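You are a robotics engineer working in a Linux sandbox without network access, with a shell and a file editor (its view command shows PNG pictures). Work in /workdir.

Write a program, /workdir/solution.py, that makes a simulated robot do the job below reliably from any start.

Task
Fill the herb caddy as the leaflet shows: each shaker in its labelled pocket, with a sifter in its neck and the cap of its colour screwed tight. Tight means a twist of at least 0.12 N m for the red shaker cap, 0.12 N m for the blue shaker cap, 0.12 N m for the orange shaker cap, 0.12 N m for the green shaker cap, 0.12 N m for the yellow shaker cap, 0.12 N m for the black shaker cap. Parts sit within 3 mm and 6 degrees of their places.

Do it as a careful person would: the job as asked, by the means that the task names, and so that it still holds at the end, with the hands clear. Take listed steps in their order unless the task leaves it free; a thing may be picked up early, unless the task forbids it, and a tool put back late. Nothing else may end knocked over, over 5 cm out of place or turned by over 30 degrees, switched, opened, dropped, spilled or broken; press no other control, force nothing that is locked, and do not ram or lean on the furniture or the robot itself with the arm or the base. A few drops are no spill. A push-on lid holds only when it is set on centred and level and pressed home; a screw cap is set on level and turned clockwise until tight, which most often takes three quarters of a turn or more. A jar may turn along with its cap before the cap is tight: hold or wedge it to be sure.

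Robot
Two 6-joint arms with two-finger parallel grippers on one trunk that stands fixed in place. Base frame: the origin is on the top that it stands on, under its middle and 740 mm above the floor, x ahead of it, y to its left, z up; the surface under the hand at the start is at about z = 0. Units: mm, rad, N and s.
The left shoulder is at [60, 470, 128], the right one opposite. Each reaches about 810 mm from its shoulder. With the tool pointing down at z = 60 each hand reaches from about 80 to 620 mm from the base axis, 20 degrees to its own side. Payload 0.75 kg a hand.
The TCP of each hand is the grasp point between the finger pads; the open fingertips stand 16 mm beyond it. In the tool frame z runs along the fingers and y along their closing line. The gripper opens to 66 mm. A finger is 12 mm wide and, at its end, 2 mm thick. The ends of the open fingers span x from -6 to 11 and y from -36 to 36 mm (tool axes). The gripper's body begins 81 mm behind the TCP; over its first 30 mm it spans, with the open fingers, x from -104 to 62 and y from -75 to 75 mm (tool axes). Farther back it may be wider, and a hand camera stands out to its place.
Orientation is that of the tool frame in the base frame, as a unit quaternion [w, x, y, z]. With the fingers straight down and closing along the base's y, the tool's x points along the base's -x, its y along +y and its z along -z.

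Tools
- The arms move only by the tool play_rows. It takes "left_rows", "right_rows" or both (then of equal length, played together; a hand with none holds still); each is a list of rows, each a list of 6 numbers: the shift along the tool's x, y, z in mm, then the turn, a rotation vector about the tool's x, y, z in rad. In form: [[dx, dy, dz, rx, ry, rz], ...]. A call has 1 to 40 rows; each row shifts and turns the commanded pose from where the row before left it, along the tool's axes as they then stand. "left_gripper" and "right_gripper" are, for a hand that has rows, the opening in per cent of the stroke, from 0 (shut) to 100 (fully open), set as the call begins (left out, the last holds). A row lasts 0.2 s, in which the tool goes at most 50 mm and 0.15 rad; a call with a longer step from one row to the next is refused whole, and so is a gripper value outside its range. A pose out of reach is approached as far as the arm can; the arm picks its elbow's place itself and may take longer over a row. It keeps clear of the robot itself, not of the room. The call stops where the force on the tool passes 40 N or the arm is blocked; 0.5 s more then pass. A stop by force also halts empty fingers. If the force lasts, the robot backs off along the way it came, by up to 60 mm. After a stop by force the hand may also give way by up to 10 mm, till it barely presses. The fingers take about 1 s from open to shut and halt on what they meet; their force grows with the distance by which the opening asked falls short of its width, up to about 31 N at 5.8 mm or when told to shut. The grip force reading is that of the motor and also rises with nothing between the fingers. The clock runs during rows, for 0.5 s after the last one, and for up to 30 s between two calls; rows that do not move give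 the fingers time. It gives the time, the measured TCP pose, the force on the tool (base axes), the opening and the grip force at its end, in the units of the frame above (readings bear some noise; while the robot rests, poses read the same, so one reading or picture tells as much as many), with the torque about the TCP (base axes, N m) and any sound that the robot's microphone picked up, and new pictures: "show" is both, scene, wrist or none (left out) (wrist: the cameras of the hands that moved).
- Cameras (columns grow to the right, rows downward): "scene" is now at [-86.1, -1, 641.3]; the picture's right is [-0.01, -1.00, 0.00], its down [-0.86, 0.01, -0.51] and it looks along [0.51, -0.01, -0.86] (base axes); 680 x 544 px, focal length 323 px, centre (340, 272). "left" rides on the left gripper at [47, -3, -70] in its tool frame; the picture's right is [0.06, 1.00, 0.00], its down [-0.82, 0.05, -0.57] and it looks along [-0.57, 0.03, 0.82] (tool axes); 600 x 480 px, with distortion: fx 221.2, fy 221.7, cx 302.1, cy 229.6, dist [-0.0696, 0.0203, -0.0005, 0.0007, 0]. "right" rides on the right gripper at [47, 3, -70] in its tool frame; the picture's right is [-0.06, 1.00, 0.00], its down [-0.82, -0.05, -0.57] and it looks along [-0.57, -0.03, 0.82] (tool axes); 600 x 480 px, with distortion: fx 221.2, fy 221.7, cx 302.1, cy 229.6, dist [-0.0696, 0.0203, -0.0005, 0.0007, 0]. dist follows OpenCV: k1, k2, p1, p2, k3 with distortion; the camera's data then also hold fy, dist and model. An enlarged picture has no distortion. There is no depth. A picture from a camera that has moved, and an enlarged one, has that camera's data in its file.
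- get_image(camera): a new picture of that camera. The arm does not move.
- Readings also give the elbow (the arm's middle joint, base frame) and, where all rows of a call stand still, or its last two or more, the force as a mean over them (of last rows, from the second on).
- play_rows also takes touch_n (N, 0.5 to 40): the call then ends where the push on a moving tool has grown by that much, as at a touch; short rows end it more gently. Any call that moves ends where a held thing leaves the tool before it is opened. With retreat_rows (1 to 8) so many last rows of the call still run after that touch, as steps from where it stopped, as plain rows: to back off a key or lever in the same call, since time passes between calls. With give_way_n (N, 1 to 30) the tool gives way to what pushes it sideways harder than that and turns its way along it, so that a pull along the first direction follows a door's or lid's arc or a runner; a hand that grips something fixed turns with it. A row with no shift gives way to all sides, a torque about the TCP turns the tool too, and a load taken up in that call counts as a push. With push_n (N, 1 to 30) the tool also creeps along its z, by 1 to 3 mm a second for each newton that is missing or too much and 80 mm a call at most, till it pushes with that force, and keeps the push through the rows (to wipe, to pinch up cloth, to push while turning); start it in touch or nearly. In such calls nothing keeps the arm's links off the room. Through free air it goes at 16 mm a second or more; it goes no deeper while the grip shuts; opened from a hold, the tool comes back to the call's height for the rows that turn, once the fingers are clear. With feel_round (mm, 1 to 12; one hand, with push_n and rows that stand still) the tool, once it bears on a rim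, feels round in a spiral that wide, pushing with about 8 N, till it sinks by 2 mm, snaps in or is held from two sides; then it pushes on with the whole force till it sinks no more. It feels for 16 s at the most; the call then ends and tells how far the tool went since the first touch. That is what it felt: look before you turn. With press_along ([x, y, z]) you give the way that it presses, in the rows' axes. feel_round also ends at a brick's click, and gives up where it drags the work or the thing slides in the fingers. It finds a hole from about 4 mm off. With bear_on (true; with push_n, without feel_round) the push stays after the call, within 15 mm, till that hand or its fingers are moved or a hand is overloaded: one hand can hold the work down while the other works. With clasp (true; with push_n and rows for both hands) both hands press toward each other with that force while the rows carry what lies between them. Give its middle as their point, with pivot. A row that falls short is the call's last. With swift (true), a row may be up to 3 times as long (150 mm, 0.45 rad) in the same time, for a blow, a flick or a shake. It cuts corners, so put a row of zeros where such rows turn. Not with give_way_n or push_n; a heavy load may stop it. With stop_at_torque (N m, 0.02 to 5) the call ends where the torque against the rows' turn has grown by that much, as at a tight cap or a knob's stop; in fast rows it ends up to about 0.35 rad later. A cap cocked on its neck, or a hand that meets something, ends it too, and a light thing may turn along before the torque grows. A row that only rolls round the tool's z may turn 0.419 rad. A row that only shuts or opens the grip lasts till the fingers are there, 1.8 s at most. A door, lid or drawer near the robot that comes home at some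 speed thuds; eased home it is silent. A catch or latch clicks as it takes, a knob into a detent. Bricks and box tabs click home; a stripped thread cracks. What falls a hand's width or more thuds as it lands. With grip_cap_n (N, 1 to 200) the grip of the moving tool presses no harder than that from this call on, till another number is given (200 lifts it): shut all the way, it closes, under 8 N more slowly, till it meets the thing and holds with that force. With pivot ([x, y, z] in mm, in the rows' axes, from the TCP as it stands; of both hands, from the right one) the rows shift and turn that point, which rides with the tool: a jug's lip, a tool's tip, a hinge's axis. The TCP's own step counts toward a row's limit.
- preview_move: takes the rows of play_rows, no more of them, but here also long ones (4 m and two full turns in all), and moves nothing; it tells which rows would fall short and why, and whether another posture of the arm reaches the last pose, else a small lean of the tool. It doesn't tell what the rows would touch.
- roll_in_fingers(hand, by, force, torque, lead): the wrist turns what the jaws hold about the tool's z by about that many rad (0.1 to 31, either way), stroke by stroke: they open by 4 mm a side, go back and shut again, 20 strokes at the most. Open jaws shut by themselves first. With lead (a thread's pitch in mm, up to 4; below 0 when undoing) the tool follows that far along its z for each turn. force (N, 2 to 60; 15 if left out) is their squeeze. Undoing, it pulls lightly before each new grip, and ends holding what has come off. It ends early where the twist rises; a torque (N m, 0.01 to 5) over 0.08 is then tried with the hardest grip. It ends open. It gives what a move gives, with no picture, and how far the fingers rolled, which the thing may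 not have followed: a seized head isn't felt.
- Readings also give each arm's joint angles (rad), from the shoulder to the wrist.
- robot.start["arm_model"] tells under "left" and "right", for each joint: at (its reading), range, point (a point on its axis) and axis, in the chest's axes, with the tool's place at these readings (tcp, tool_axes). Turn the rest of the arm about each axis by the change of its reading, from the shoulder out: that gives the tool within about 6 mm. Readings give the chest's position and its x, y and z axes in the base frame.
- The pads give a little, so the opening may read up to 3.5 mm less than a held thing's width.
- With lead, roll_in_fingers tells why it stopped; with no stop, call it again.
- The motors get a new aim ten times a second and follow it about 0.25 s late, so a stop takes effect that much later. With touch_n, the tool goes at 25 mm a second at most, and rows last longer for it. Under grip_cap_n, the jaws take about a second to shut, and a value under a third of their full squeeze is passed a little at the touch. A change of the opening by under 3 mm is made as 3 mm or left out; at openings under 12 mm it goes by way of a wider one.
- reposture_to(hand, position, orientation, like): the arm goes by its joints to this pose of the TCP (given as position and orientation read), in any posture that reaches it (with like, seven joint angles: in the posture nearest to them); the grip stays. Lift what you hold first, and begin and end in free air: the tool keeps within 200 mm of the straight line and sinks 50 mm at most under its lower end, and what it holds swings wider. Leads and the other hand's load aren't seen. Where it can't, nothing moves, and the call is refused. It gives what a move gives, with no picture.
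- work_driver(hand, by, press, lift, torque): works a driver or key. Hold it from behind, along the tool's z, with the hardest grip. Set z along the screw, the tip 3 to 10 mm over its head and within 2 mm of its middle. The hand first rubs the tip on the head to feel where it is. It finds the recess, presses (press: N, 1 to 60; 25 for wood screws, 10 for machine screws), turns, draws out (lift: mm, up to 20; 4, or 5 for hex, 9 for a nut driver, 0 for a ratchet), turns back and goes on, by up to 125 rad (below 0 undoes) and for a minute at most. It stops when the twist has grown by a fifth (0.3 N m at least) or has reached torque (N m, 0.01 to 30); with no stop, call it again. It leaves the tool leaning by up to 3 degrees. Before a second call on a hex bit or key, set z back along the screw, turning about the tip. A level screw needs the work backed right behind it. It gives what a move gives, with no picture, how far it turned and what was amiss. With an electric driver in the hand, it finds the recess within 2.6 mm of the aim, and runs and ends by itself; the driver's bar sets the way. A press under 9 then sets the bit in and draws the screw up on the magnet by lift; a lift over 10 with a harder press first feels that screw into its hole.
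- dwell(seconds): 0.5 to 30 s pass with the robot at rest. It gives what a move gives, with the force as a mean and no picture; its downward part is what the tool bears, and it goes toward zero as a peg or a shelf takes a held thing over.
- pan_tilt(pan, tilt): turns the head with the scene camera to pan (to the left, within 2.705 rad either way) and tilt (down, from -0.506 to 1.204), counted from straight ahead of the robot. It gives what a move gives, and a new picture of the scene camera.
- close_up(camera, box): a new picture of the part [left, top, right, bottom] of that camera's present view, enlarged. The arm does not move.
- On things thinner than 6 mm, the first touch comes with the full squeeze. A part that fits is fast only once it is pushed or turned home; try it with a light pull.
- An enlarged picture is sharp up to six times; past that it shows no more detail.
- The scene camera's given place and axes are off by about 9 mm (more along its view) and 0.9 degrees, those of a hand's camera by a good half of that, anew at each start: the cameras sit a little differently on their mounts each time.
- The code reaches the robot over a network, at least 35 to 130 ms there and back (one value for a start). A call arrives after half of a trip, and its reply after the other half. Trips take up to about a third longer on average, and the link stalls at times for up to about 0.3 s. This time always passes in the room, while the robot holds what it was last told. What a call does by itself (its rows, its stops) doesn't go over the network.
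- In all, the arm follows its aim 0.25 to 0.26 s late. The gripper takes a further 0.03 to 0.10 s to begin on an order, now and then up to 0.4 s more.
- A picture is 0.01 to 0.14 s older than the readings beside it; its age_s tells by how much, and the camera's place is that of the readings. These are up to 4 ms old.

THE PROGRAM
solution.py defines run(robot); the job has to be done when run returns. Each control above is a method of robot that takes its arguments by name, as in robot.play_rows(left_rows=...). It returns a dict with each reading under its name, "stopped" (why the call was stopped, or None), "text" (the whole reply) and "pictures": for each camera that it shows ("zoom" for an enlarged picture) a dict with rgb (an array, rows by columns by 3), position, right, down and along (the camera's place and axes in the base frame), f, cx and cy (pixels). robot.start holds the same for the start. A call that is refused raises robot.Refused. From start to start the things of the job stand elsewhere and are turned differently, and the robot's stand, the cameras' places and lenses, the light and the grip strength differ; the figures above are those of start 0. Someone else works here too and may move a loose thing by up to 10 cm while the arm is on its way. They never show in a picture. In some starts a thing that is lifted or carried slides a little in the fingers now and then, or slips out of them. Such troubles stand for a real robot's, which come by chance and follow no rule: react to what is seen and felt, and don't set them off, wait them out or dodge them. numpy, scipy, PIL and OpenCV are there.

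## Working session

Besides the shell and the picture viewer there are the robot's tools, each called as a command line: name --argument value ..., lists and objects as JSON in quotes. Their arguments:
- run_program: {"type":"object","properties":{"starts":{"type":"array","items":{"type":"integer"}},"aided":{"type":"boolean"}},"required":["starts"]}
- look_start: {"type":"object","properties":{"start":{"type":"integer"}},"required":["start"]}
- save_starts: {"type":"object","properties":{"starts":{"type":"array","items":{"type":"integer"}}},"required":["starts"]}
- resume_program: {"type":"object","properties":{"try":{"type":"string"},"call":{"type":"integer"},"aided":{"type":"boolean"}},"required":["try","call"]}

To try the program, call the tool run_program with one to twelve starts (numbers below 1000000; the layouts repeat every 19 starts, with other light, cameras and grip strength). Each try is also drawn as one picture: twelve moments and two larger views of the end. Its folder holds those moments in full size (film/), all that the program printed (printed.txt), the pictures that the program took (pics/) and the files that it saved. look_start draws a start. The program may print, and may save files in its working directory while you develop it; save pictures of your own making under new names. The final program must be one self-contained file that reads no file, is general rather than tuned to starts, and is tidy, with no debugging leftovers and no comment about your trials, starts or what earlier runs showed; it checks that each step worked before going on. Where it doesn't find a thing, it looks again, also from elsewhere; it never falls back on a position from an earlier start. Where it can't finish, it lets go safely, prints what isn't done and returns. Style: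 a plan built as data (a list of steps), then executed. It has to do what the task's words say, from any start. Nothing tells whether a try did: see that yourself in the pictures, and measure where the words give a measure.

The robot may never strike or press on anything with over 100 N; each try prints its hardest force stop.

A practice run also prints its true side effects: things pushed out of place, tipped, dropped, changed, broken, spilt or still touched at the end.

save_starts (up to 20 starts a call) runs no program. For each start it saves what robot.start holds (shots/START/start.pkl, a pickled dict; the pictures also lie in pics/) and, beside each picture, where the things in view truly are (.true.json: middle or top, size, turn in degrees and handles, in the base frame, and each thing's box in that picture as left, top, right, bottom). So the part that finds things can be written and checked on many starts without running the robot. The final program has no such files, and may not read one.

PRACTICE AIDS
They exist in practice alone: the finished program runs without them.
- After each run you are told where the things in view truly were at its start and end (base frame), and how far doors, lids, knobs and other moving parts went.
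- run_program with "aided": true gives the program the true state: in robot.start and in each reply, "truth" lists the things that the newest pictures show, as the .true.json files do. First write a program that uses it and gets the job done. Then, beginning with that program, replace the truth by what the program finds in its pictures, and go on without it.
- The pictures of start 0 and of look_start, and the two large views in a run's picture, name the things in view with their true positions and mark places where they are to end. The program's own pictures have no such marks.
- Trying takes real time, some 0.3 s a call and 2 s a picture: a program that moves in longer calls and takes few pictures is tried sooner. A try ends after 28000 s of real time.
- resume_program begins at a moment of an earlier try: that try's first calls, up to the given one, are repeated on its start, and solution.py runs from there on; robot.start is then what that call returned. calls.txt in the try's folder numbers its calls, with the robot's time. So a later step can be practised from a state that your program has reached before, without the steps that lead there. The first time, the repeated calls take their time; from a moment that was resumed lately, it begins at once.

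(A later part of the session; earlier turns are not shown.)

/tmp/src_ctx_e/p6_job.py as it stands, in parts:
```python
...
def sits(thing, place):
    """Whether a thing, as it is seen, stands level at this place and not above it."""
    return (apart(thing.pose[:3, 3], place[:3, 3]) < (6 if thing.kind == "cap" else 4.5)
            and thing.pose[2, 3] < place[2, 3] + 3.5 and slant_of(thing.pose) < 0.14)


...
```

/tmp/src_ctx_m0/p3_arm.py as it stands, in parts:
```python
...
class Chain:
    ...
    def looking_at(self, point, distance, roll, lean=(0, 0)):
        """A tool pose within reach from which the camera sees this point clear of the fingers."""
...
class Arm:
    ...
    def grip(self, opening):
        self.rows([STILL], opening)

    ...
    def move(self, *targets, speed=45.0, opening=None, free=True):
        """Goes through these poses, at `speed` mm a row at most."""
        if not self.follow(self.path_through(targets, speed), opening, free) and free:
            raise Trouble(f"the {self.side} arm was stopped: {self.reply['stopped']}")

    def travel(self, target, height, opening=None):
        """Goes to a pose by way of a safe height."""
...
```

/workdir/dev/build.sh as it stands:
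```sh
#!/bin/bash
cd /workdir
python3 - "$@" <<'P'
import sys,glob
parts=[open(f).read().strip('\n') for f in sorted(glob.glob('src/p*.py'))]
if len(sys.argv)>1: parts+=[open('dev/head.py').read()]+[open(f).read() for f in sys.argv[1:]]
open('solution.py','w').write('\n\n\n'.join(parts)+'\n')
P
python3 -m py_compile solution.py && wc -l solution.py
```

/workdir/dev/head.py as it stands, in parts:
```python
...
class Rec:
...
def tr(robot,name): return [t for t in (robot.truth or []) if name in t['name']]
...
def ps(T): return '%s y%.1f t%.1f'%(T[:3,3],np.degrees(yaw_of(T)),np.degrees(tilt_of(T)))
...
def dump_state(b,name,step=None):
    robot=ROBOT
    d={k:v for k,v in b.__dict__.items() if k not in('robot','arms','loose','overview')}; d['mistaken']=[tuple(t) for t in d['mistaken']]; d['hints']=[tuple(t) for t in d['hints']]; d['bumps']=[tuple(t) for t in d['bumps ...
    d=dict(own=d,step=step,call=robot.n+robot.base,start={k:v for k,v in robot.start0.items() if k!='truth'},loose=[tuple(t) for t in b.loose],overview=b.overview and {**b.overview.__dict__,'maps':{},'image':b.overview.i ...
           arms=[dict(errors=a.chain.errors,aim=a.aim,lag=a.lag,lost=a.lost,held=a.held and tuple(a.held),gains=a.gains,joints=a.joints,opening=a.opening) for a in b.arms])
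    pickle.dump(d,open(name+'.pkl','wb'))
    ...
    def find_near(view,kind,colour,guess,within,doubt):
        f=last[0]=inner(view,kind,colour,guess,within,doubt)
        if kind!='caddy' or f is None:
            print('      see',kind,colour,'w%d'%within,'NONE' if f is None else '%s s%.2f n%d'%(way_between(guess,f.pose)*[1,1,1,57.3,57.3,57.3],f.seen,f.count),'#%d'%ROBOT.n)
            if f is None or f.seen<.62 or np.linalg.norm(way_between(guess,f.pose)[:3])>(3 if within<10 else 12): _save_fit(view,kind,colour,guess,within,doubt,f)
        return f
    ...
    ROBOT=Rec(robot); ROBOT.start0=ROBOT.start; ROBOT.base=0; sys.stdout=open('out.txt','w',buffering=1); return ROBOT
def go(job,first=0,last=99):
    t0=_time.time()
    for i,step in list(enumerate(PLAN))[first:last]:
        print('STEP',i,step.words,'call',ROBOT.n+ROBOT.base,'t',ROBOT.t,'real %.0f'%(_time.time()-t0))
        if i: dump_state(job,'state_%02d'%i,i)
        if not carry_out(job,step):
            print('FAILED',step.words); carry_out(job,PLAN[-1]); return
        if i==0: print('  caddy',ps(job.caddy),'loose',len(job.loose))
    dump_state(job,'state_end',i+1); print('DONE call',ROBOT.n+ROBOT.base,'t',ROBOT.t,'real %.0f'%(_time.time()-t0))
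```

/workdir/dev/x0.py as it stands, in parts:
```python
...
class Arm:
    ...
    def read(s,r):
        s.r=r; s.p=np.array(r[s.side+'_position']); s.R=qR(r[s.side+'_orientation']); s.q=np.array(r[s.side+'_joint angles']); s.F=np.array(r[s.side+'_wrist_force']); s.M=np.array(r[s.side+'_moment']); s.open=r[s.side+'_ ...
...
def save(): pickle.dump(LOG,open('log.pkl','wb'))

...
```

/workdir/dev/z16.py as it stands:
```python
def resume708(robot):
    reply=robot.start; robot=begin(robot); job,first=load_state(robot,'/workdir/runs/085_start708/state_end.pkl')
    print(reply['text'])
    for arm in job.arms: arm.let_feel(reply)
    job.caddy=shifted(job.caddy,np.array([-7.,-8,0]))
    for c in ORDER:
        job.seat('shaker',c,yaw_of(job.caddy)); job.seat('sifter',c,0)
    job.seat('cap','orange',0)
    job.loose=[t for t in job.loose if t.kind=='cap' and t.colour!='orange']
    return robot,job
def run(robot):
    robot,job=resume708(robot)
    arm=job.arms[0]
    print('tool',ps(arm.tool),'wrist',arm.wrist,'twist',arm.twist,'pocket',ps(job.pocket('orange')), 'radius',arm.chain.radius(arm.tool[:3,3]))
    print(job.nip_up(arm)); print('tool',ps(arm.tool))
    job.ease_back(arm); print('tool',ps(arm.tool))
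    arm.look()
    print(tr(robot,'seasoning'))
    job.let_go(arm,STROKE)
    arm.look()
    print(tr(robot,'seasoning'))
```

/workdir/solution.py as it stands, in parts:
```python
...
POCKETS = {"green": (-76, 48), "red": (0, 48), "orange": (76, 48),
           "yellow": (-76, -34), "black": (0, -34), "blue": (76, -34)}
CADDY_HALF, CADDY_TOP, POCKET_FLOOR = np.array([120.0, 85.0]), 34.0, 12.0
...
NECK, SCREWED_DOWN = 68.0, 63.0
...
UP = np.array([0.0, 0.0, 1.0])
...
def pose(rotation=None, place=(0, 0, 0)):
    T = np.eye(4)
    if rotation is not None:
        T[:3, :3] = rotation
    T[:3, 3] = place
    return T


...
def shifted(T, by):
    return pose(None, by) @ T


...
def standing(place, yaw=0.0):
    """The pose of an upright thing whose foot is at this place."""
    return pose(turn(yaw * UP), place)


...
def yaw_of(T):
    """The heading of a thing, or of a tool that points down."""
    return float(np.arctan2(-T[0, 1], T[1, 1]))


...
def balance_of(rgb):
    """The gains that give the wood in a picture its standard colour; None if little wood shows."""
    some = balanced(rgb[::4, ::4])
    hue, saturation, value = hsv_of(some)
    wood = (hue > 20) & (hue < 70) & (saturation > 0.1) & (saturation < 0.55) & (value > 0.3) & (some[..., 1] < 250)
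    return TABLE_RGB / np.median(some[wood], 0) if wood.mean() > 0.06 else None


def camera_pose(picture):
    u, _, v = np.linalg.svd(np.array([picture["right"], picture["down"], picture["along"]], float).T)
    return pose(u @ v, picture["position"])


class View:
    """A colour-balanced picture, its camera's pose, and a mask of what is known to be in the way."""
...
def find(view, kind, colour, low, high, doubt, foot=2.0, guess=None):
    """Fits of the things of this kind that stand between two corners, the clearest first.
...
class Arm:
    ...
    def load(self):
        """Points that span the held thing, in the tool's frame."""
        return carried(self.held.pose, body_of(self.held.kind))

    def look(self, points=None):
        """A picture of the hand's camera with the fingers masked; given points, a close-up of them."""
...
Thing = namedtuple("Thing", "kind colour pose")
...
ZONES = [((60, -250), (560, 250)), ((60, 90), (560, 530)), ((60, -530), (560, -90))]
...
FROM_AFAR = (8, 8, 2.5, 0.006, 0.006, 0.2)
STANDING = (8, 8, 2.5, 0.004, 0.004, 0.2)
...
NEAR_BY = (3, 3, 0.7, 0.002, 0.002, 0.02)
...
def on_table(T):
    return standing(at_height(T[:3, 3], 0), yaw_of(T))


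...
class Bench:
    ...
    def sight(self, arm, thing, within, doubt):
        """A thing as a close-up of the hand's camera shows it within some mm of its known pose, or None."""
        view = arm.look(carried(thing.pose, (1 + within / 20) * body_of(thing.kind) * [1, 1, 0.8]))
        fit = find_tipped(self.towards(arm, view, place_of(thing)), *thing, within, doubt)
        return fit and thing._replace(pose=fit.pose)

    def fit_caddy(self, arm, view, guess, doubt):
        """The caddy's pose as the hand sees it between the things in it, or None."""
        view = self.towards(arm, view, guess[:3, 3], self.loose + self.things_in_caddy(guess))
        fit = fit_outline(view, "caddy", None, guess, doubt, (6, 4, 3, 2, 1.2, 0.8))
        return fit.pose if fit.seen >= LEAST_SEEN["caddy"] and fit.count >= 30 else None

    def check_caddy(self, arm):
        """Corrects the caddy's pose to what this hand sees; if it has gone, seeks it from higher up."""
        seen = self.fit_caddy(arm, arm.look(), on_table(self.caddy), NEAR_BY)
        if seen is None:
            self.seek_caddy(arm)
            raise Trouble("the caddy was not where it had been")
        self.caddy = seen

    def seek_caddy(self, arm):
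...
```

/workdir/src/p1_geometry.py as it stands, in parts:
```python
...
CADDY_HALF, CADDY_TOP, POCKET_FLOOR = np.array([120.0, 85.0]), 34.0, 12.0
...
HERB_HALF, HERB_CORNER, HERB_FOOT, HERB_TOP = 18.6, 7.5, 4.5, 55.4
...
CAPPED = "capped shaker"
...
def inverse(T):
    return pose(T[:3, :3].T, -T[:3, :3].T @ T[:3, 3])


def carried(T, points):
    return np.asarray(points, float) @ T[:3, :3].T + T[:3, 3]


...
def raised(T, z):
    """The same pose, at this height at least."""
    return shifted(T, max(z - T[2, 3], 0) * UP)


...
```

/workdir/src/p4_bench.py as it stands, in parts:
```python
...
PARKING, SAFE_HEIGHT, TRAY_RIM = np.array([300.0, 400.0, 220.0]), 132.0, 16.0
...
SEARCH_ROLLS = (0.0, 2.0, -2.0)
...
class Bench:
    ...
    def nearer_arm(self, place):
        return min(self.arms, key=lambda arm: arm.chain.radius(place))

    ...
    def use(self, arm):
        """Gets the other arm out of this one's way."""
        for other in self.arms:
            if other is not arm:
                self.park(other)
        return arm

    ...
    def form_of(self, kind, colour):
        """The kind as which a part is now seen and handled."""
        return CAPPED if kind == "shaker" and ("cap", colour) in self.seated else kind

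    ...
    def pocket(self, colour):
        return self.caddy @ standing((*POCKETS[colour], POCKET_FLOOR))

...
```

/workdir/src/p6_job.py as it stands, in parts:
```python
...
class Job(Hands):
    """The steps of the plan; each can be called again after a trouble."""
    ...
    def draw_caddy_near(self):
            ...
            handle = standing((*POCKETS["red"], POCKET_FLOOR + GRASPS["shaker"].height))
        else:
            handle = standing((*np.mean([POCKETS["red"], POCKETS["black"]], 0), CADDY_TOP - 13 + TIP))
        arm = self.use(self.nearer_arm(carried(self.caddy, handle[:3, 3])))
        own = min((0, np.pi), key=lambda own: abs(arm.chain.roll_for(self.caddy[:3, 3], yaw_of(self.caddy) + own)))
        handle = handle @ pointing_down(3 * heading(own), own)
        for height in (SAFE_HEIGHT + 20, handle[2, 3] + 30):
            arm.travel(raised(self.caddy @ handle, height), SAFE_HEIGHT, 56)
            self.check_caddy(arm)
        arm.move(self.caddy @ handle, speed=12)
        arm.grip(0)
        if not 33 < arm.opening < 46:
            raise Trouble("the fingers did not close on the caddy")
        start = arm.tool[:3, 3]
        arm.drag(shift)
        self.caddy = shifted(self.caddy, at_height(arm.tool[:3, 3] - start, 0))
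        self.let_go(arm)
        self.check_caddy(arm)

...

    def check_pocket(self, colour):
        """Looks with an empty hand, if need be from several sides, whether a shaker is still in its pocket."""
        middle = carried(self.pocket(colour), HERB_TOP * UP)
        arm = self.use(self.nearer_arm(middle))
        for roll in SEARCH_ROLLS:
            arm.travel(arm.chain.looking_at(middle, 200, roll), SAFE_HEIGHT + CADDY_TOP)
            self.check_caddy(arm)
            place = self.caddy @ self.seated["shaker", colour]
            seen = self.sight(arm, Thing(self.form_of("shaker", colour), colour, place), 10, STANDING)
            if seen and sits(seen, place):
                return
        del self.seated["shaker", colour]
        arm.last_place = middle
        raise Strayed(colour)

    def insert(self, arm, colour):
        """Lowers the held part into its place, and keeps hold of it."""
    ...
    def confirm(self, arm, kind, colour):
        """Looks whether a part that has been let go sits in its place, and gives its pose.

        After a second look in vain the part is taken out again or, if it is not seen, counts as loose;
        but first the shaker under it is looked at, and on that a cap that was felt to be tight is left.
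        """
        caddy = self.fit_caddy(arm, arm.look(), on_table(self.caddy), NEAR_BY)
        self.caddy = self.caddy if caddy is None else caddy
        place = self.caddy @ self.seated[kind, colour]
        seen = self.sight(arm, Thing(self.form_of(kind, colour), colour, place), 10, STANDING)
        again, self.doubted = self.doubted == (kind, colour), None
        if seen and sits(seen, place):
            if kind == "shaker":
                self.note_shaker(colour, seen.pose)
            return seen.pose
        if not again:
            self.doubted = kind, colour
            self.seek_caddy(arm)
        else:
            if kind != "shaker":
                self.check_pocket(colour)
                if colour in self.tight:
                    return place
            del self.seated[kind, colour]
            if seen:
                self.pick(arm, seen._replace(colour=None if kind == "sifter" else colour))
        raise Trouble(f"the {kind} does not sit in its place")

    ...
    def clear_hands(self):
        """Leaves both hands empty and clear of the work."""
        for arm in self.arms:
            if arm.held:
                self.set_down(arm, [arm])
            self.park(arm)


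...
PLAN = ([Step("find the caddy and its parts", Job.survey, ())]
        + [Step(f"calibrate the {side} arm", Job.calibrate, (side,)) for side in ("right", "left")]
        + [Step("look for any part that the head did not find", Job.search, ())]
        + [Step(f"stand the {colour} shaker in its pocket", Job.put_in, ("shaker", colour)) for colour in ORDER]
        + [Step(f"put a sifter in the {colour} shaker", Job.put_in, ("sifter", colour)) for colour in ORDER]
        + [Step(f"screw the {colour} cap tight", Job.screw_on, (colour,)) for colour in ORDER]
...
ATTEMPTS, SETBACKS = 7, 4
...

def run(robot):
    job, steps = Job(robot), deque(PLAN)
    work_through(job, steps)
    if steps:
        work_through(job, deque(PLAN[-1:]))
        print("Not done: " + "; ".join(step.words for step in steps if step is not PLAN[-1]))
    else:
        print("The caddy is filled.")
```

```bash
cd /workdir && python3 - <<'E'
def sub(f,pairs):
    p=f; s=open(p).read()
    for a,b in pairs:
        assert s.count(a)==1,(f,a,s.count(a))
        s=s.replace(a,b)
    open(p,'w').write(s)
s=open('src/p6_job.py').read()
s=s[:s.index('def run(robot):')]+'''def work_through(job, steps):
    """Carries out steps, and again those for a shaker that has left its pocket; gives the ones not done."""
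    for _ in range(SETBACKS):
        try:
            while steps and carry_out(job, steps[0]):
                steps = steps[1:]
            break
        except Strayed as strayed:
            colour, = strayed.args
            print(f"{steps[0].words}: the {colour} shaker has left its pocket")
            steps = [step for step in PLAN if step in steps or colour in step.arguments]
    return steps


def run(robot):
    job = Job(robot)
    left = work_through(job, PLAN)
    with suppress(Strayed):
        if left and carry_out(job, PLAN[-1]):
            left = left[:-1]
    print("Not done: " + "; ".join(step.words for step in left) if left else "The caddy is filled.")
'''
open('src/p6_job.py','w').write(s)
sub('src/p6_job.py',[
('''    def check_pocket(self, colour):''','''    def look_at(self, arm, kind, colour):
        """A part in the caddy as the hand now sees it, or None; and the pose that it should have."""
        caddy = self.fit_caddy(arm, arm.look(), on_table(self.caddy), NEAR_BY)
        self.caddy = self.caddy if caddy is None else caddy
        place = self.caddy @ self.seated[kind, colour]
        return self.sight(arm, Thing(self.form_of(kind, colour), colour, place), 10, STANDING), place

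    def check_pocket(self, colour):'''),
('''            self.check_caddy(arm)
            place = self.caddy @ self.seated["shaker", colour]
            seen = self.sight(arm, Thing(self.form_of("shaker", colour), colour, place), 10, STANDING)
            if seen and sits(seen, place):
                return
''','''            seen, place = self.look_at(arm, "shaker", colour)
            if seen and sits(seen, place):
                return
            self.seek_caddy(arm)
'''),
('''        caddy = self.fit_caddy(arm, arm.look(), on_table(self.caddy), NEAR_BY)
        self.caddy = self.caddy if caddy is None else caddy
        place = self.caddy @ self.seated[kind, colour]
        seen = self.sight(arm, Thing(self.form_of(kind, colour), colour, place), 10, STANDING)
        again''','''        seen, place = self.look_at(arm, kind, colour)
        again'''),
])
s=open('dev/head.py').read()
s=s[:s.index('def go(job')]+'''_carry_out=carry_out; T0=_time.time()
def carry_out(job,step):
    i=PLAN.index(step)
    print('STEP',i,step.words,'call',ROBOT.n+ROBOT.base,'t',ROBOT.t,'real %.0f'%(_time.time()-T0))
    if i: dump_state(job,'state_%02d'%i,i)
    ok=_carry_out(job,step)
    if i==0: print('  caddy',ps(job.caddy),'loose',len(job.loose))
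    return ok
def go(job,first=0,last=99):
    left=work_through(job,PLAN[first:last])
    if left:
        print('FAILED',[s.words for s in left]); carry_out(job,PLAN[-1]); return
    dump_state(job,'state_end',min(last,len(PLAN))); print('DONE call',ROBOT.n+ROBOT.base,'t',ROBOT.t,'real %.0f'%(_time.time()-T0))
'''
open('dev/head.py','w').write(s)
E
dev/build.sh && awk 'length>120' solution.py
cat > /tmp/t708.py <<'E'
import sys,json,pickle,time; sys.path.insert(0,'/workdir')
from solution import *
from PIL import Image
np.set_printoptions(precision=1,suppress=True)
d=pickle.load(open('/workdir/runs/085_start708/state_end.pkl','rb'))
lev=d['own']['levelling']; caddy=shifted(d['own']['caddy'],np.array([-7.,-8,0]))
def scene(f):
    p=json.load(open(f+'.json')); p['rgb']=np.array(Image.open(f+'.png').convert('RGB'))
    g=balance_of(p['rgb']); return View(p,lev@camera_pose(p),g)
v=scene('/workdir/runs/084_start708/pics/690_zoom')
for floor in (2.,12.,34.):
    t=time.time()
    for f in find(v,CAPPED,'orange',*ZONES[0],FROM_AFAR,floor)[:3]: print(floor,f.pose[:3,3],round(np.degrees(yaw_of(f.pose))),round(f.seen,2),f.count)
    print(time.time()-t)
for c in POCKETS:
    place=caddy@standing((*POCKETS[c],POCKET_FLOOR))
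    for kind,P in (('shaker',place),('sifter',shifted(place,NECK*UP))):
        f=find_near(v,kind,c,P,10,FROM_AFAR)
        print(c,kind,f and (f.pose[:3,3]-P[:3,3],round(f.seen,2),f.count))
E
python3 /tmp/t708.py
```

```text
2359 solution.py
2.0 [389.6   0.1   7.5] 27 0.53 113
2.0 [390.4   0.3   6.5] 25 0.53 112
0.30629587173461914
12.0 [380.1   0.3  19.6] 25 0.67 142
12.0 [380.3   0.3  19.3] 24 0.65 138
12.0 [382.5  -0.1  17.2] 28 0.59 127
0.3159518241882324
34.0 [368.3   0.3  35. ] 23 0.86 182
34.0 [368.4   0.3  35. ] 24 0.86 182
34.0 [368.3   0.3  35. ] 23 0.85 180
0.3558540344238281
green shaker (array([-2.6,  0.4,  0.1]), np.float64(0.76), 81)
green sifter (array([-1.6,  0. , -0.1]), np.float64(0.98), 98)
red shaker (array([-1.2,  0.5,  0.4]), np.float64(0.67), 87)
red sifter (array([ 0.3,  0.5, -0.7]), np.float64(0.98), 99)
orange shaker None
orange sifter None
yellow shaker (array([-1. , -0.3,  0.3]), np.float64(0.7), 77)
yellow sifter (array([-0.3, -0.6,  0.3]), np.float64(1.0), 100)
black shaker (array([ 0.3,  0.1, -0.1]), np.float64(0.75), 88)
black sifter (array([ 1.1, -0.5, -0.4]), np.float64(0.99), 100)
blue shaker (array([ 1.4,  0.1, -0.9]), np.float64(0.79), 88)
blue sifter (array([ 1.4,  0.2, -0.5]), np.float64(0.99), 99)
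```

```bash
cd /workdir && python3 - <<'E'
s=open('dev/z16.py').read()
open('dev/r708.py','w').write(s[:s.index('def run')]+'''
def pocket_stats(job):
    for colour in POCKETS:
        middle = carried(job.pocket(colour), HERB_TOP * UP)
        arm = job.use(job.nearer_arm(middle))
        for roll in SEARCH_ROLLS:
            arm.travel(arm.chain.looking_at(middle, 200, roll), SAFE_HEIGHT + CADDY_TOP)
            seen, place = job.look_at(arm, "shaker", colour)
            print('POCKET',colour,roll,bool(seen and sits(seen,place)))
''')
E
cat > dev/z17.py <<'E'
def run(robot):
    print0=tr0=[t for t in robot.start.get('truth',[]) if 'seasoning' in t['name']]
    robot,job=resume708(robot)
    arm=job.arms[0]; job.tight.add('orange')
    job.seated['cap','orange']=shifted(job.seated['cap','orange'],-5*UP)
    print('TRUTH at start',tr0)
    arm.lost=False
    arm.move(raised(arm.tool, SAFE_HEIGHT), speed=25, free=False)
    print('TRUTH after rise',tr(robot,'seasoning'))
    arm.look()
    print('TRUTH after look',tr(robot,'seasoning'))
    go(job,16,17)
    go(job,22,24)
    pocket_stats(job)
    job.clear_hands()
E
dev/build.sh dev/r708.py dev/z17.py
```

```text
2519 solution.py
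```

resume_program --try "runs/084_start708" --call 623 --aided true

```text
start 708: the program ran to its end; ended at 1863 s after 336 calls; force stops 0; side effects: none; picture: runs/087_start708/film.png
truly, at the start (base frame, mm): bamboo herb caddy middle [301.0, 33.0, 17.0], turned -64.0 degrees; garlic shaker middle [394.0, 394.0, 41.0], turned -94.0 degrees; white sifter middle [248.0, 391.0, 11.0], turned -89.0 degrees; oregano shaker middle [396.0, 322.0, 41.0], turned -85.0 degrees; white sifter middle [250.0, 319.0, 11.0], turned -89.0 degrees; salt shaker middle [397.0, 250.0, 41.0], turned -81.0 degrees; white sifter middle [251.0, 247.0, 11.0], turned -89.0 degrees; chilli shaker middle [394.0, -178.0, 41.0], turned -95.0 degrees; white sifter middle [248.0, -178.0, 11.0], turned -90.0 degrees; pepper shaker middle [394.0, -250.0, 41.0], turned -86.0 degrees; white sifter middle [180.0, -339.0, 9.0], turned -90.0 degrees; seasoning shaker middle [394.0, -322.0, 41.0], turned -82.0 degrees; white sifter middle [254.0, -285.0, 11.0], turned 100.0 degrees; red shaker cap middle [321.0, 392.0, 15.0], turned -89.0 degrees; blue shaker cap middle [323.0, 320.0, 15.0], turned -89.0 degrees; orange shaker cap middle [324.0, 248.0, 15.0], turned -89.0 degrees
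truly, at the end (base frame, mm): bamboo herb caddy middle [294.0, 25.0, 17.0], turned -63.0 degrees; garlic shaker middle [231.0, 79.0, 49.0], turned -153.0 degrees; white sifter middle [232.0, 78.0, 87.0], turned 119.0 degrees; oregano shaker middle [303.0, 116.0, 49.0], turned -63.0 degrees; white sifter middle [303.0, 115.0, 87.0], turned 29.0 degrees; salt shaker middle [301.0, -57.0, 49.0], turned -63.0 degrees; white sifter middle [339.0, 48.0, 87.0], turned -15.0 degrees; chilli shaker middle [338.0, 48.0, 49.0], turned -62.0 degrees; pepper shaker middle [266.0, 11.0, 49.0], turned 27.0 degrees; white sifter middle [266.0, 10.0, 87.0], turned 14.0 degrees; seasoning shaker middle [373.0, -19.0, 49.0], turned -63.0 degrees; white sifter middle [300.0, -57.0, 87.0], turned 0.0 degrees; red shaker cap middle [321.0, 392.0, 15.0], turned -89.0 degrees; blue shaker cap middle [323.0, 320.0, 15.0], turned -89.0 degrees; orange shaker cap middle [373.0, -19.0, 86.0], turned -133.0 degrees; green shaker cap middle [322.0, -179.0, 15.0], turned -89.0 degrees
```

```bash
cd /workdir; sed -n 1,260p runs/087_start708/out.txt | cut -c1-200; head -3 runs/087_start708/moves.txt
```

```text
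time: 865.7
left_position: [310.0, 402.4, 222.2]
left_orientation: [0.023, 0.151, 0.988, 0.019]
left_wrist_force: [0.1, -0.4, -0.5]
left_moment: [0.02, 0.0, 0.0]
left_opening: 56.0
left_grasp_force: 0.2
left_joint angles: [0.298, -0.358, 0.0, 1.955, -0.044, 1.504, -0.003]
left_elbow: [12.9, 484.0, 430.1]
right_position: [374.8, -24.3, 103.4]
right_orientation: [-0.006, 0.007, 1.0, -0.011]
right_wrist_force: [-6.0, -7.6, -4.3]
right_moment: [0.13, -0.15, 0.0]
right_opening: 65.9
right_grasp_force: 0.2
right_joint angles: [0.956, 0.764, 0.0, 0.806, -0.002, 1.597, 0.97]
right_elbow: [203.9, -265.0, 303.0]
chest position: [0.1, 0.1, 128.0]
chest axes: [[1.0, 0.0, 0.0], [0.0, 1.0, 0.0], [0.0, 0.0, 1.0]]
head pan, tilt: [0.08, 1.133]
TRUTH at start [{'name': 'seasoning shaker', 'centre': [374.0, -16.0, 54.0], 'size': [42.0, 42.0, 74.0], 'yaw': -153.0, 'tilt': 8, 'foot_top_z': [13.0, 95.0]}]
TRUTH after rise [{'name': 'seasoning shaker', 'centre': [376.0, -5.0, 71.0], 'size': [42.0, 42.0, 74.0], 'yaw': -156.0, 'tilt': 5, 'foot_top_z': [32.0, 111.0]}]
TRUTH after look [{'name': 'seasoning shaker', 'centre': [376.0, -5.0, 71.0], 'size': [42.0, 42.0, 74.0], 'yaw': -156.0, 'tilt': 5, 'foot_top_z': [32.0, 111.0]}]
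STEP 16 screw the orange cap tight call 65 t 867.0 real 103
      see cap orange w10 NONE #6
    seek_caddy [288.7  26.8   0.1] y-62.7 t0.1 #6-9
screw the orange cap tight: the cap does not sit in its place
    gather ([], []) #21-21
    survey ([], []) #15-21
      see cap orange w10 NONE #25
      see capped shaker orange w10 NONE #29
    seek_caddy [289.   27.5   0.1] y-62.7 t0.1 #29-32
      see capped shaker orange w10 NONE #36
    seek_caddy [288.4  26.7   0.3] y-62.8 t0.1 #36-39
      see capped shaker orange w10 NONE #43
    seek_caddy [289.   26.8   0.1] y-62.8 t0.1 #43-46
screw the orange cap tight: the orange shaker has left its pocket
STEP 4 stand the orange shaker in its pocket call 109 t 926.1 real 164
    gather ([('capped shaker', 'orange')], [('capped shaker', 'orange', '[359.3 -41.   60.6]', 62)]) #49-49
      see capped shaker orange w20 NONE #52
        fallen [('[359.3 -40.7  59.7]', '62 s0.79 n168'), ('[359.2 -40.7  59.7]', '62 s0.79 n167')]
    examine ('[359.3 -40.7  59.7]', 'slant 62') #51-52
    search [] #46-52
      see capped shaker orange w20 NONE #54
        fallen [('[359.2 -40.7  59.6]', '62 s0.80 n171'), ('[359.2 -40.7  59.6]', '62 s0.80 n170')]
    examine ('[359.2 -40.7  59.6]', 'slant 62') #53-54
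      see capped shaker orange w8 [-0.1  0.3 -0.3  0.1  0.3 -0.1] s0.82 n179 #57
stand the orange shaker in its pocket: the fingers did not close on the capped shaker
    gather ([('capped shaker', 'orange')], [('capped shaker', 'orange', '[358.5 -40.1  59.7]', 63), ('capped shaker', 'orange', '[ 520.7 -161.5   59.4]', 48)]) #72-72
    survey ([('capped shaker', 'orange')], []) #66-72
      see capped shaker orange w20 NONE #75
        fallen [('[359.1 -40.3  59.4]', '63 s0.81 n174'), ('[359.1 -40.3  59.4]', '63 s0.81 n173')]
    examine ('[359.1 -40.3  59.4]', 'slant 63') #74-75
    search [] #72-75
      see capped shaker orange w20 NONE #77
        fallen [('[358.8 -40.5  59.2]', '63 s0.81 n175'), ('[358.8 -40.5  59.2]', '63 s0.81 n175')]
    examine ('[358.8 -40.5  59.2]', 'slant 63') #76-77
      see capped shaker orange w8 [ 0.5  0.   0.2  0.  -0.   0. ] s0.80 n173 #80
stand the orange shaker in its pocket: the fingers did not close on the capped shaker
    gather ([('capped shaker', 'orange')], [('capped shaker', 'orange', '[358.5 -40.   59.9]', 63), ('capped shaker', 'orange', '[ 527.5 -162.2   52.5]', 48)]) #97-97
    survey ([('capped shaker', 'orange')], []) #91-97
      see sifter blue w10 [-0.7 -0.1  0.6 -0.  -0.  -0.2] s0.99 n100 #98
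      see sifter black w10 [ 0.4 -0.5 -0.3 -0.   0.1 13.3] s0.97 n98 #98
      see sifter red w10 [  0.2  -0.4  -0.7  -0.    0.  -15.7] s0.99 n100 #98
      see sifter yellow w10 [-0.1 -0.2  0.2 -0.   0.  -1.6] s0.97 n98 #98
      see sifter green w10 [-1.1 -0.5 -0.  -0.  -0.1 28.9] s0.97 n97 #98
      see capped shaker orange w20 NONE #101
        fallen [('[359.3 -40.5  57.5]', '63 s0.68 n112'), ('[359.2 -40.5  57.5]', '63 s0.68 n112')]
    examine ('[359.3 -40.5  57.5]', 'slant 63') #100-101
    search [] #98-101
      see capped shaker orange w20 NONE #103
        fallen [('[358.9 -40.4  57.8]', '63 s0.73 n117'), ('[358.8 -40.4  57.5]', '63 s0.71 n114')]
    examine ('[358.9 -40.4  57.8]', 'slant 63') #102-103
      see capped shaker orange w8 [-0.3  0.3  1.7  0.8  1.   0.1] s0.75 n144 #106
    !! 108 stopped in row 1 (right hand): the held thing left the tool; the commanded pose is now the measured one []
stand the orange shaker in its pocket: the fingers did not close on the capped shaker
    gather ([('capped shaker', 'orange'), ('cap', 'black')], [('cap', 'black', '[ 313.8 -324.7   14.5]', 0), ('capped shaker', 'orange', '[357.1 -40.9  61.8]', 57), ('capped shaker', 'orange', '[ 520.
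    survey ([('capped shaker', 'orange'), ('cap', 'black')], []) #114-120
      see sifter blue w10 [-0.5 -0.2  0.4 -0.   0.  -0.2] s0.99 n100 #121
      see sifter black w10 [ 0.4 -0.5 -0.3 -0.   0.1 13.3] s0.98 n99 #121
      see sifter red w10 [  0.3  -0.4  -0.8  -0.    0.  -15.9] s0.99 n100 #121
      see sifter yellow w10 [-0.1 -0.2  0.2 -0.   0.  -1.7] s0.97 n98 #121
      see sifter green w10 [-1.1 -0.5 -0.  -0.  -0.  28.9] s0.98 n98 #121
      see cap black w20 [-1.2 -0.1  1.9 -0.1  0.  14. ] s1.00 n95 #124
    examine ('[ 312.5 -324.7   16.4]', 'slant 0') #123-124
      see capped shaker orange w20 NONE #127
        fallen [('[358.6 -41.5  60.6]', '57 s0.85 n170'), ('[358.6 -41.5  60.6]', '57 s0.85 n170')]
    examine ('[358.6 -41.5  60.6]', 'slant 57') #126-127
    search [] #121-127
      see capped shaker orange w20 NONE #129
        fallen [('[358.7 -41.7  60.5]', '57 s0.83 n167'), ('[358.7 -41.7  60.5]', '57 s0.83 n166')]
    examine ('[358.7 -41.7  60.5]', 'slant 57') #128-129
      see capped shaker orange w8 [ 0.1  0.1 -0.   0.1  0.2 -0. ] s0.80 n168 #132
    !! 134 stopped in row 1 (right hand): the held thing left the tool; the commanded pose is now the measured one []
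stand the orange shaker in its pocket: the fingers did not close on the capped shaker
    gather ([('capped shaker', 'orange'), ('cap', 'black')], [('cap', 'black', '[ 312.5 -324.7   16.4]', 0), ('capped shaker', 'orange', '[350.8 -42.9  61.5]', 64), ('capped shaker', 'orange', '[336.8
    survey ([('capped shaker', 'orange'), ('cap', 'black')], []) #140-146
      see sifter blue w10 [-0.8 -0.1  0.8 -0.  -0.  -0.1] s0.99 n100 #147
      see sifter black w10 [ 0.5 -0.5 -0.6 -0.   0.  13.4] s0.98 n99 #147
      see sifter red w10 [  0.1  -0.4  -0.5  -0.    0.  -15.7] s1.00 n101 #147
      see sifter yellow w10 [-0.  -0.2  0.1 -0.   0.  -1.7] s0.97 n98 #147
      see sifter green w10 [-1.  -0.5 -0.1 -0.  -0.1 29. ] s0.98 n98 #147
      see cap black w20 [-0.  -0.2 -0.1  0.  -0.  -5.3] s1.00 n95 #150
    examine ('[ 312.5 -325.    16.3]', 'slant 0') #149-150
      see capped shaker orange w20 NONE #153
        fallen [('[351.5 -43.3  59. ]', '64 s0.70 n117'), ('[351.6 -43.3  59. ]', '64 s0.69 n116')]
    examine ('[351.5 -43.3  59. ]', 'slant 64') #152-153
    search [] #147-153
      see capped shaker orange w20 NONE #155
        fallen [('[351.9 -43.6  59. ]', '64 s0.79 n126'), ('[351.9 -43.6  59. ]', '64 s0.78 n125')]
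    examine ('[351.9 -43.6  59. ]', 'slant 64') #154-155
      see capped shaker orange w8 [ 0.4  0.5  2.   0.8 -0.6 -0.1] s0.76 n149 #158
stand the orange shaker in its pocket: the fingers did not close on the capped shaker
    gather ([('capped shaker', 'orange'), ('cap', 'black')], [('cap', 'black', '[ 312.5 -325.    16.3]', 0), ('capped shaker', 'orange', '[352.  -44.   58.6]', 68), ('capped shaker', 'orange', '[ 528.
    survey ([('capped shaker', 'orange'), ('cap', 'black')], []) #166-172
      see sifter blue w10 [-0.6 -0.2  0.5 -0.  -0.  -0.2] s0.99 n100 #173
      see sifter black w10 [ 0.5 -0.5 -0.5 -0.   0.  13.3] s0.98 n99 #173
      see sifter red w10 [  0.1  -0.4  -0.6  -0.    0.  -15.8] s0.98 n99 #173
      see sifter yellow w10 [-0.  -0.2  0.1 -0.   0.  -1.7] s0.97 n98 #173
      see sifter green w10 [-1.  -0.5 -0.1 -0.  -0.1 29. ] s0.97 n97 #173
      see cap black w20 [0.1 0.2 0.7 0.1 0.1 3.5] s1.00 n92 #176
    examine ('[ 312.6 -324.8   17.1]', 'slant 0') #175-176
      see capped shaker orange w20 NONE #179
        fallen [('[350.5 -44.2  61. ]', '68 s0.81 n171'), ('[350.5 -44.2  61.1]', '68 s0.81 n170')]
    examine ('[350.5 -44.2  61. ]', 'slant 68') #178-179
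    search [] #173-179
      see capped shaker orange w20 NONE #181
        fallen [('[350.4 -44.2  61.1]', '68 s0.79 n167'), ('[350.4 -44.2  61.1]', '68 s0.79 n167')]
    examine ('[350.4 -44.2  61.1]', 'slant 68') #180-181
      see capped shaker orange w8 [ 0.5  0.3 -0.1  0.1  0.  -0.2] s0.71 n160 #184
      see capped shaker orange w8 NONE #194
    check_held [-14.   -0.   22.4] y-170.3 t68.5 p69 #193-194
    pick ('right', 'capped shaker', 'orange', '[362.3  -6.4  45.3] y-117.4 t68.3', 42.7) #179-194
    turning_place (array([  60., -180.,    0.]), 3.141937600109399) #194-194
      see capped shaker orange w8 NONE #199
    check_held [-14.   -0.   22.4] y-170.3 t68.5 p69 #198-199
    touch_down ('[  58.5 -179.2   25.8]', 'slant 90', 'pitch 69', '[-1.4  0.8  1.5  0.   0.4  0.1]') #200-202
      see capped shaker orange w8 [ 0.2 -0.7 -3.6  1.5 -0.4  1.3] s0.83 n50 #209
    check_held [-25.4   0.7  44.9] y-162.3 t40.2 p40 #208-209
    touch_down ('[  59.5 -180.1   43.4]', 'slant 2', 'pitch 40', '[-0.6 -0.  -0.1 -0.2 -0.5 -0.3]') #210-212
    set_down [  59.8 -181.3    0. ] y-23.9 t0.0 #194-215
      see capped shaker orange w20 [ 0.8 -0.6  1.3  0.2  0.  24.1] s0.94 n131 #218
    examine ('[  60.7 -182.    44. ]', 'slant 0') #217-218
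      see capped shaker orange w8 [ 0.1  0.3  0.1  0.  -0.1 -0.2] s0.92 n145 #221
      see capped shaker orange w8 [-0.4 -0.   1.1  0.1  0.4 -0.4] s0.91 n118 #226
    check_held [ 0.4  0.4 77.9] y90.4 t0.6 p0 #225-226
    pick ('right', 'capped shaker', 'orange', '[  59.8 -181.3    0. ] y-23.9 t0.0', 42.2) #215-226
    check_caddy [-0.3 -0.6 -0.6  0. ] #230-231
      see capped shaker orange w8 [-0.2  0.4  1.   0.4  0.  -0.6] s0.89 n116 #232
    check_held [ 0.4  0.4 77.9] y90.5 t0.6 p1 #231-232
    dip ('10.1', '[ -0.3  -0.1 -11.8]', [-6.9, -9.6, -2.9]) #235-236
    dip ('3.3', '[-0.1 -0.1  0.1]', [-1.1, -1.9, 4.5]) #237-238
    lower (True, '[-0.2  0.1  0.4 -0.  -0.1]', 'r551') #232-238
      see capped shaker orange w10 [-0.4 -0.3 -0.2 -0.2  0.1 -0.1] s0.90 n142 #243
    confirm [ 0.1 -0.5 -0.2] y-0.1 t0.2 #241-243
STEP 10 put a sifter in the orange shaker call 306 t 1691.6 real 1635
STEP 16 screw the orange cap tight call 306 t 1691.6 real 1635
      see cap orange w10 [-0.5  0.3  0.1 -0.1 -0.1 -4.2] s0.94 n93 #247
    confirm [-0.5 -0.3 63.1] y59.3 t0.1 #245-247
DONE call 310 t 1696.1 real 1639
STEP 22 see that all is in its place call 310 t 1696.1 real 1639
      see sifter orange w10 NONE #250
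      see capped shaker orange w10 [-0.2  0.3  0.2  0.2  0.1  0. ] s0.87 n137 #254
      see sifter red w10 [  0.7   0.1  -0.3  -0.   -0.  -15.8] s0.99 n100 #254
      see sifter blue w10 [ 0.2  0.4  0.1 -0.   0.  -0.3] s0.99 n100 #254
      see sifter green w10 [-0.2  0.2  0.  -0.  -0.  28.9] s0.95 n95 #254
      see sifter black w10 [ 1.1  0.1 -0.3 -0.   0.1 13.2] s0.97 n98 #254
      see sifter yellow w10 [ 0.6  0.5  0.3 -0.   0.  -1.7] s0.97 n98 #254
STEP 23 clear the hands call 317 t 1707.3 real 1649
DONE call 319 t 1712.5 real 1652
      see shaker green w10 [-1.1  0.4  0.5 -0.1 -0.1  0.3] s0.77 n88 #260
POCKET green 0.0 True
      see shaker green w10 [-1.1 -0.  -0.4  0.2 -0.  -0.2] s0.66 n69 #264
POCKET green 2.0 True
      see shaker green w10 [-0.6 -0.1  1.8  0.   0.1 -0.4] s0.71 n80 #268
POCKET green -2.0 True
      see shaker red w10 [-0.5  0.4  1.8 -0.1 -0.1  0.7] s0.79 n90 #272
POCKET red 0.0 True
      see shaker red w10 [-0.5 -0.5  2.7  0.1 -0.   1.2] s0.70 n80 #276
POCKET red 2.0 True
      see shaker red w10 [-0.   0.1  0.6  0.   0.1  0.4] s0.63 n66 #280
POCKET red -2.0 True
      see capped shaker orange w10 [-0.1  0.2  0.1  0.2  0.  -0.2] s0.90 n142 #286
POCKET orange 0.0 True
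      see capped shaker orange w10 [ 0.3 -0.1  0.6 -0.   0.1  1.1] s0.86 n128 #290
POCKET orange 2.0 True
      see capped shaker orange w10 [-0.1  0.2  0.6 -0.2  0.   0.9] s0.89 n104 #294
POCKET orange -2.0 True
      see shaker yellow w10 [ 0.4  0.8  1.1 -0.2  0.1  0.4] s0.79 n90 #300
POCKET yellow 0.0 True
      see shaker yellow w10 [0.5 0.5 0.8 0.1 0.  0.9] s0.68 n77 #304
POCKET yellow 2.0 True
      see shaker yellow w10 [ 0.7  0.3  0.1 -0.   0.1  0.4] s0.63 n59 #308
POCKET yellow -2.0 True
      see shaker black w10 [ 0.3  0.7  1.2  0.  -0.  -0.7] s0.71 n81 #312
POCKET black 0.0 True
      see shaker black w10 [-0.8 -0.6  4.2 -0.1  0.   5.8] s0.52 n59 #316
POCKET black 2.0 False
      see shaker black w10 [ 0.6  0.2 -0.1 -0.  -0.  -0. ] s0.55 n52 #320
POCKET black -2.0 True
      see shaker blue w10 [ 0.3 -0.5  0.   0.1 -0.   0.1] s0.62 n64 #326
POCKET blue 0.0 True
      see shaker blue w10 NONE #330
POCKET blue 2.0 False
      see shaker blue w10 NONE #334
POCKET blue -2.0 False
1 867.0 play right 3 {} [375.2, -23.5, 136.0] q7 0.97 F [-7.8, -12.3, -5.7] Mz -0.03 op 65.9 0.0  
keys []
3 868.0 repo right 0 {} [375.5, -23.0, 138.1] q7 0.97 F [4.6, 5.1, 2.9] Mz -0.02 op 65.9 0.0  
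```

```bash
cd /workdir && cat > dev/z18.py <<'E'
def run(robot):
    robot,job=resume708(robot)
    arm=job.arms[0]; job.tight.add('orange')
    job.seated['cap','orange']=shifted(job.seated['cap','orange'],-5*UP)
    arm.lost=False
    def T(w): print('TRUTH',w,[(t['name'][:8],t['centre'],t['yaw'],t['tilt']) for t in tr(robot,'seasoning')+tr(robot,'orange')],ps(arm.tool),arm.opening)
    place=job.caddy@job.seated['cap','orange']
    def L(w):
        s=job.sight(arm,Thing('cap','orange',place),14,STANDING); print('SEEN',s and ps(inverse(place)@s.pose)); T(w)
    arm.look(); L('start')
    robot.dwell(seconds=1.5); T('dwell')
    arm.grip(0); L('shut')
    arm.grip(50); L('open 50')
    arm.grip(66); L('open 66')
    arm.move(shifted(arm.tool,8*UP),speed=10,free=False); L('up 8')
E
dev/build.sh dev/r708.py dev/z18.py
```

```text
2519 solution.py
```

resume_program --try "runs/084_start708" --call 623 --aided true

```text
start 708: the program ran to its end; ended at 875 s after 11 calls; force stops 0; side effects: hs seasoning cap is still touched; picture: runs/088_start708/film.png
truly, at the start (base frame, mm): bamboo herb caddy middle [301.0, 33.0, 17.0], turned -64.0 degrees; garlic shaker middle [394.0, 394.0, 41.0], turned -94.0 degrees; white sifter middle [248.0, 391.0, 11.0], turned -89.0 degrees; oregano shaker middle [396.0, 322.0, 41.0], turned -85.0 degrees; white sifter middle [250.0, 319.0, 11.0], turned -89.0 degrees; salt shaker middle [397.0, 250.0, 41.0], turned -81.0 degrees; white sifter middle [251.0, 247.0, 11.0], turned -89.0 degrees; chilli shaker middle [394.0, -178.0, 41.0], turned -95.0 degrees; white sifter middle [248.0, -178.0, 11.0], turned -90.0 degrees; pepper shaker middle [394.0, -250.0, 41.0], turned -86.0 degrees; white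 sifter middle [180.0, -339.0, 9.0], turned -90.0 degrees; seasoning shaker middle [394.0, -322.0, 41.0], turned -82.0 degrees; white sifter middle [254.0, -285.0, 11.0], turned 100.0 degrees; red shaker cap middle [321.0, 392.0, 15.0], turned -89.0 degrees; blue shaker cap middle [323.0, 320.0, 15.0], turned -89.0 degrees; orange shaker cap middle [324.0, 248.0, 15.0], turned -89.0 degrees
truly, at the end (base frame, mm): bamboo herb caddy middle [294.0, 25.0, 17.0], turned -63.0 degrees; garlic shaker middle [231.0, 79.0, 49.0], turned -153.0 degrees; white sifter middle [232.0, 78.0, 87.0], turned 119.0 degrees; oregano shaker middle [303.0, 116.0, 49.0], turned -63.0 degrees; white sifter middle [303.0, 115.0, 87.0], turned 29.0 degrees; salt shaker middle [301.0, -57.0, 49.0], turned -63.0 degrees; white sifter middle [339.0, 48.0, 87.0], turned -15.0 degrees; chilli shaker middle [338.0, 48.0, 49.0], turned -62.0 degrees; pepper shaker middle [266.0, 11.0, 49.0], turned 27.0 degrees; white sifter middle [266.0, 10.0, 87.0], turned 14.0 degrees; seasoning shaker middle [375.0, -14.0, 68.0], turned -153.0 degrees; white sifter middle [300.0, -57.0, 87.0], turned 0.0 degrees; red shaker cap middle [321.0, 392.0, 15.0], turned -89.0 degrees; blue shaker cap middle [323.0, 320.0, 15.0], turned -89.0 degrees; orange shaker cap middle [377.0, -10.0, 104.0], turned 137.0 degrees; green shaker cap middle [322.0, -179.0, 15.0], turned -89.0 degrees
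```

```bash
cd /workdir; sed -n '20,$p' runs/088_start708/out.txt | cut -c1-200; cat runs/088_start708/moves.txt; ls runs/088_start708/pics | grep png | tail -8
```

```text
head pan, tilt: [0.08, 1.133]
      see cap orange w14 [ 2.2  8.8  4.5 -0.1  0.1  8.1] s0.71 n67 #2
        tipped [ 1.7  8.2  5.1 -7.3  1.4 -2.1] s0.91 n86
SEEN [1.7 8.2 5.1] y-2.0 t7.4
TRUTH start [('seasonin', [374.0, -16.0, 54.0], -153.0, 8), ('orange s', [376.0, -11.0, 90.0], 137.0, 8)] [365.5 -21.  101.6] y-4.0 t0.5 65.9
TRUTH dwell [('seasonin', [374.0, -16.0, 54.0], -153.0, 8), ('orange s', [376.0, -11.0, 91.0], 137.0, 8)] [365.5 -21.  101.6] y-4.0 t0.5 65.9
      see cap orange w14 [ 1.9 -0.2  3.9  0.   0.  -0.4] s0.86 n68 #5
SEEN [ 1.9 -0.2  3.9] y-0.4 t0.1
TRUTH shut [('seasonin', [374.0, -20.0, 53.0], -153.0, 2), ('orange s', [375.0, -21.0, 90.0], 137.0, 2)] [365.8 -21.  104.7] y-4.1 t0.5 42.4
      see cap orange w14 [ 1.6  2.8  5.8 -0.1  0.2 -8.6] s0.91 n84 #7
SEEN [1.6 2.8 5.8] y-8.6 t0.2
TRUTH open 50 [('seasonin', [374.0, -18.0, 54.0], -153.0, 2), ('orange s', [375.0, -18.0, 91.0], 137.0, 2)] [365.8 -21.  104.7] y-4.1 t0.5 50.2
      see cap orange w14 [ 2.8  9.1  7.2 -0.1  0.2  4.6] s0.69 n65 #9
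        tipped [ 1.6  8.3  8.3 -7.3  6.7 -3.1] s0.89 n85
SEEN [1.6 8.3 8.3] y-2.7 t9.9
TRUTH open 66 [('seasonin', [374.0, -15.0, 57.0], -153.0, 8), ('orange s', [376.0, -11.0, 94.0], 137.0, 8)] [365.8 -21.  104.8] y-4.1 t0.5 65.9
      see cap orange w14 NONE #11
SEEN None
TRUTH up 8 [('seasonin', [375.0, -14.0, 68.0], -153.0, 7), ('orange s', [377.0, -10.0, 104.0], 137.0, 7)] [366.5 -19.9 115.3] y-4.1 t0.2 65.9
keys []
keys []
4 870.3 play right 1 {'right_gripper': 0.0} [375.0, -24.3, 106.5] q7 0.97 F [-1.1, -2.4, -0.3] Mz -0.01 op 42.4 22.0  
keys []
6 871.5 play right 1 {'right_gripper': 75.75757575757575} [375.0, -24.3, 106.5] q7 0.97 F [-0.5, -1.2, -1.8] Mz -0.02 op 50.2 0.0  
keys []
8 872.6 play right 1 {'right_gripper': 100.0} [375.0, -24.3, 106.6] q7 0.97 F [-1.1, -1.3, -1.8] Mz 0.04 op 65.9 0.0  
keys []
10 874.4 play right 3 {} [375.7, -23.3, 117.1] q7 0.97 F [-8.3, -12.7, -4.1] Mz -0.03 op 65.9 0.0  
keys []
678_right.png
679_zoom.png
682_zoom.png
684_zoom.png
686_zoom.png
688_zoom.png
```

```bash
cd /workdir && python3 - <<'E'
from PIL import Image, ImageDraw
names="678_right 679_zoom 682_zoom 684_zoom 686_zoom 688_zoom".split()
W,H=600,480
im=Image.new('RGB',(W*3,H*2))
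for i,n in enumerate(names):
    p=Image.open(f'runs/088_start708/pics/{n}.png').convert('RGB')
    p.thumbnail((W,H))
    im.paste(p,((i%3)*W,(i//3)*H))
    ImageDraw.Draw(im).text(((i%3)*W+4,(i//3)*H+4),n,fill=(255,255,0))
im.save('/tmp/v708b.png')
E
```

```text
(no output)
```

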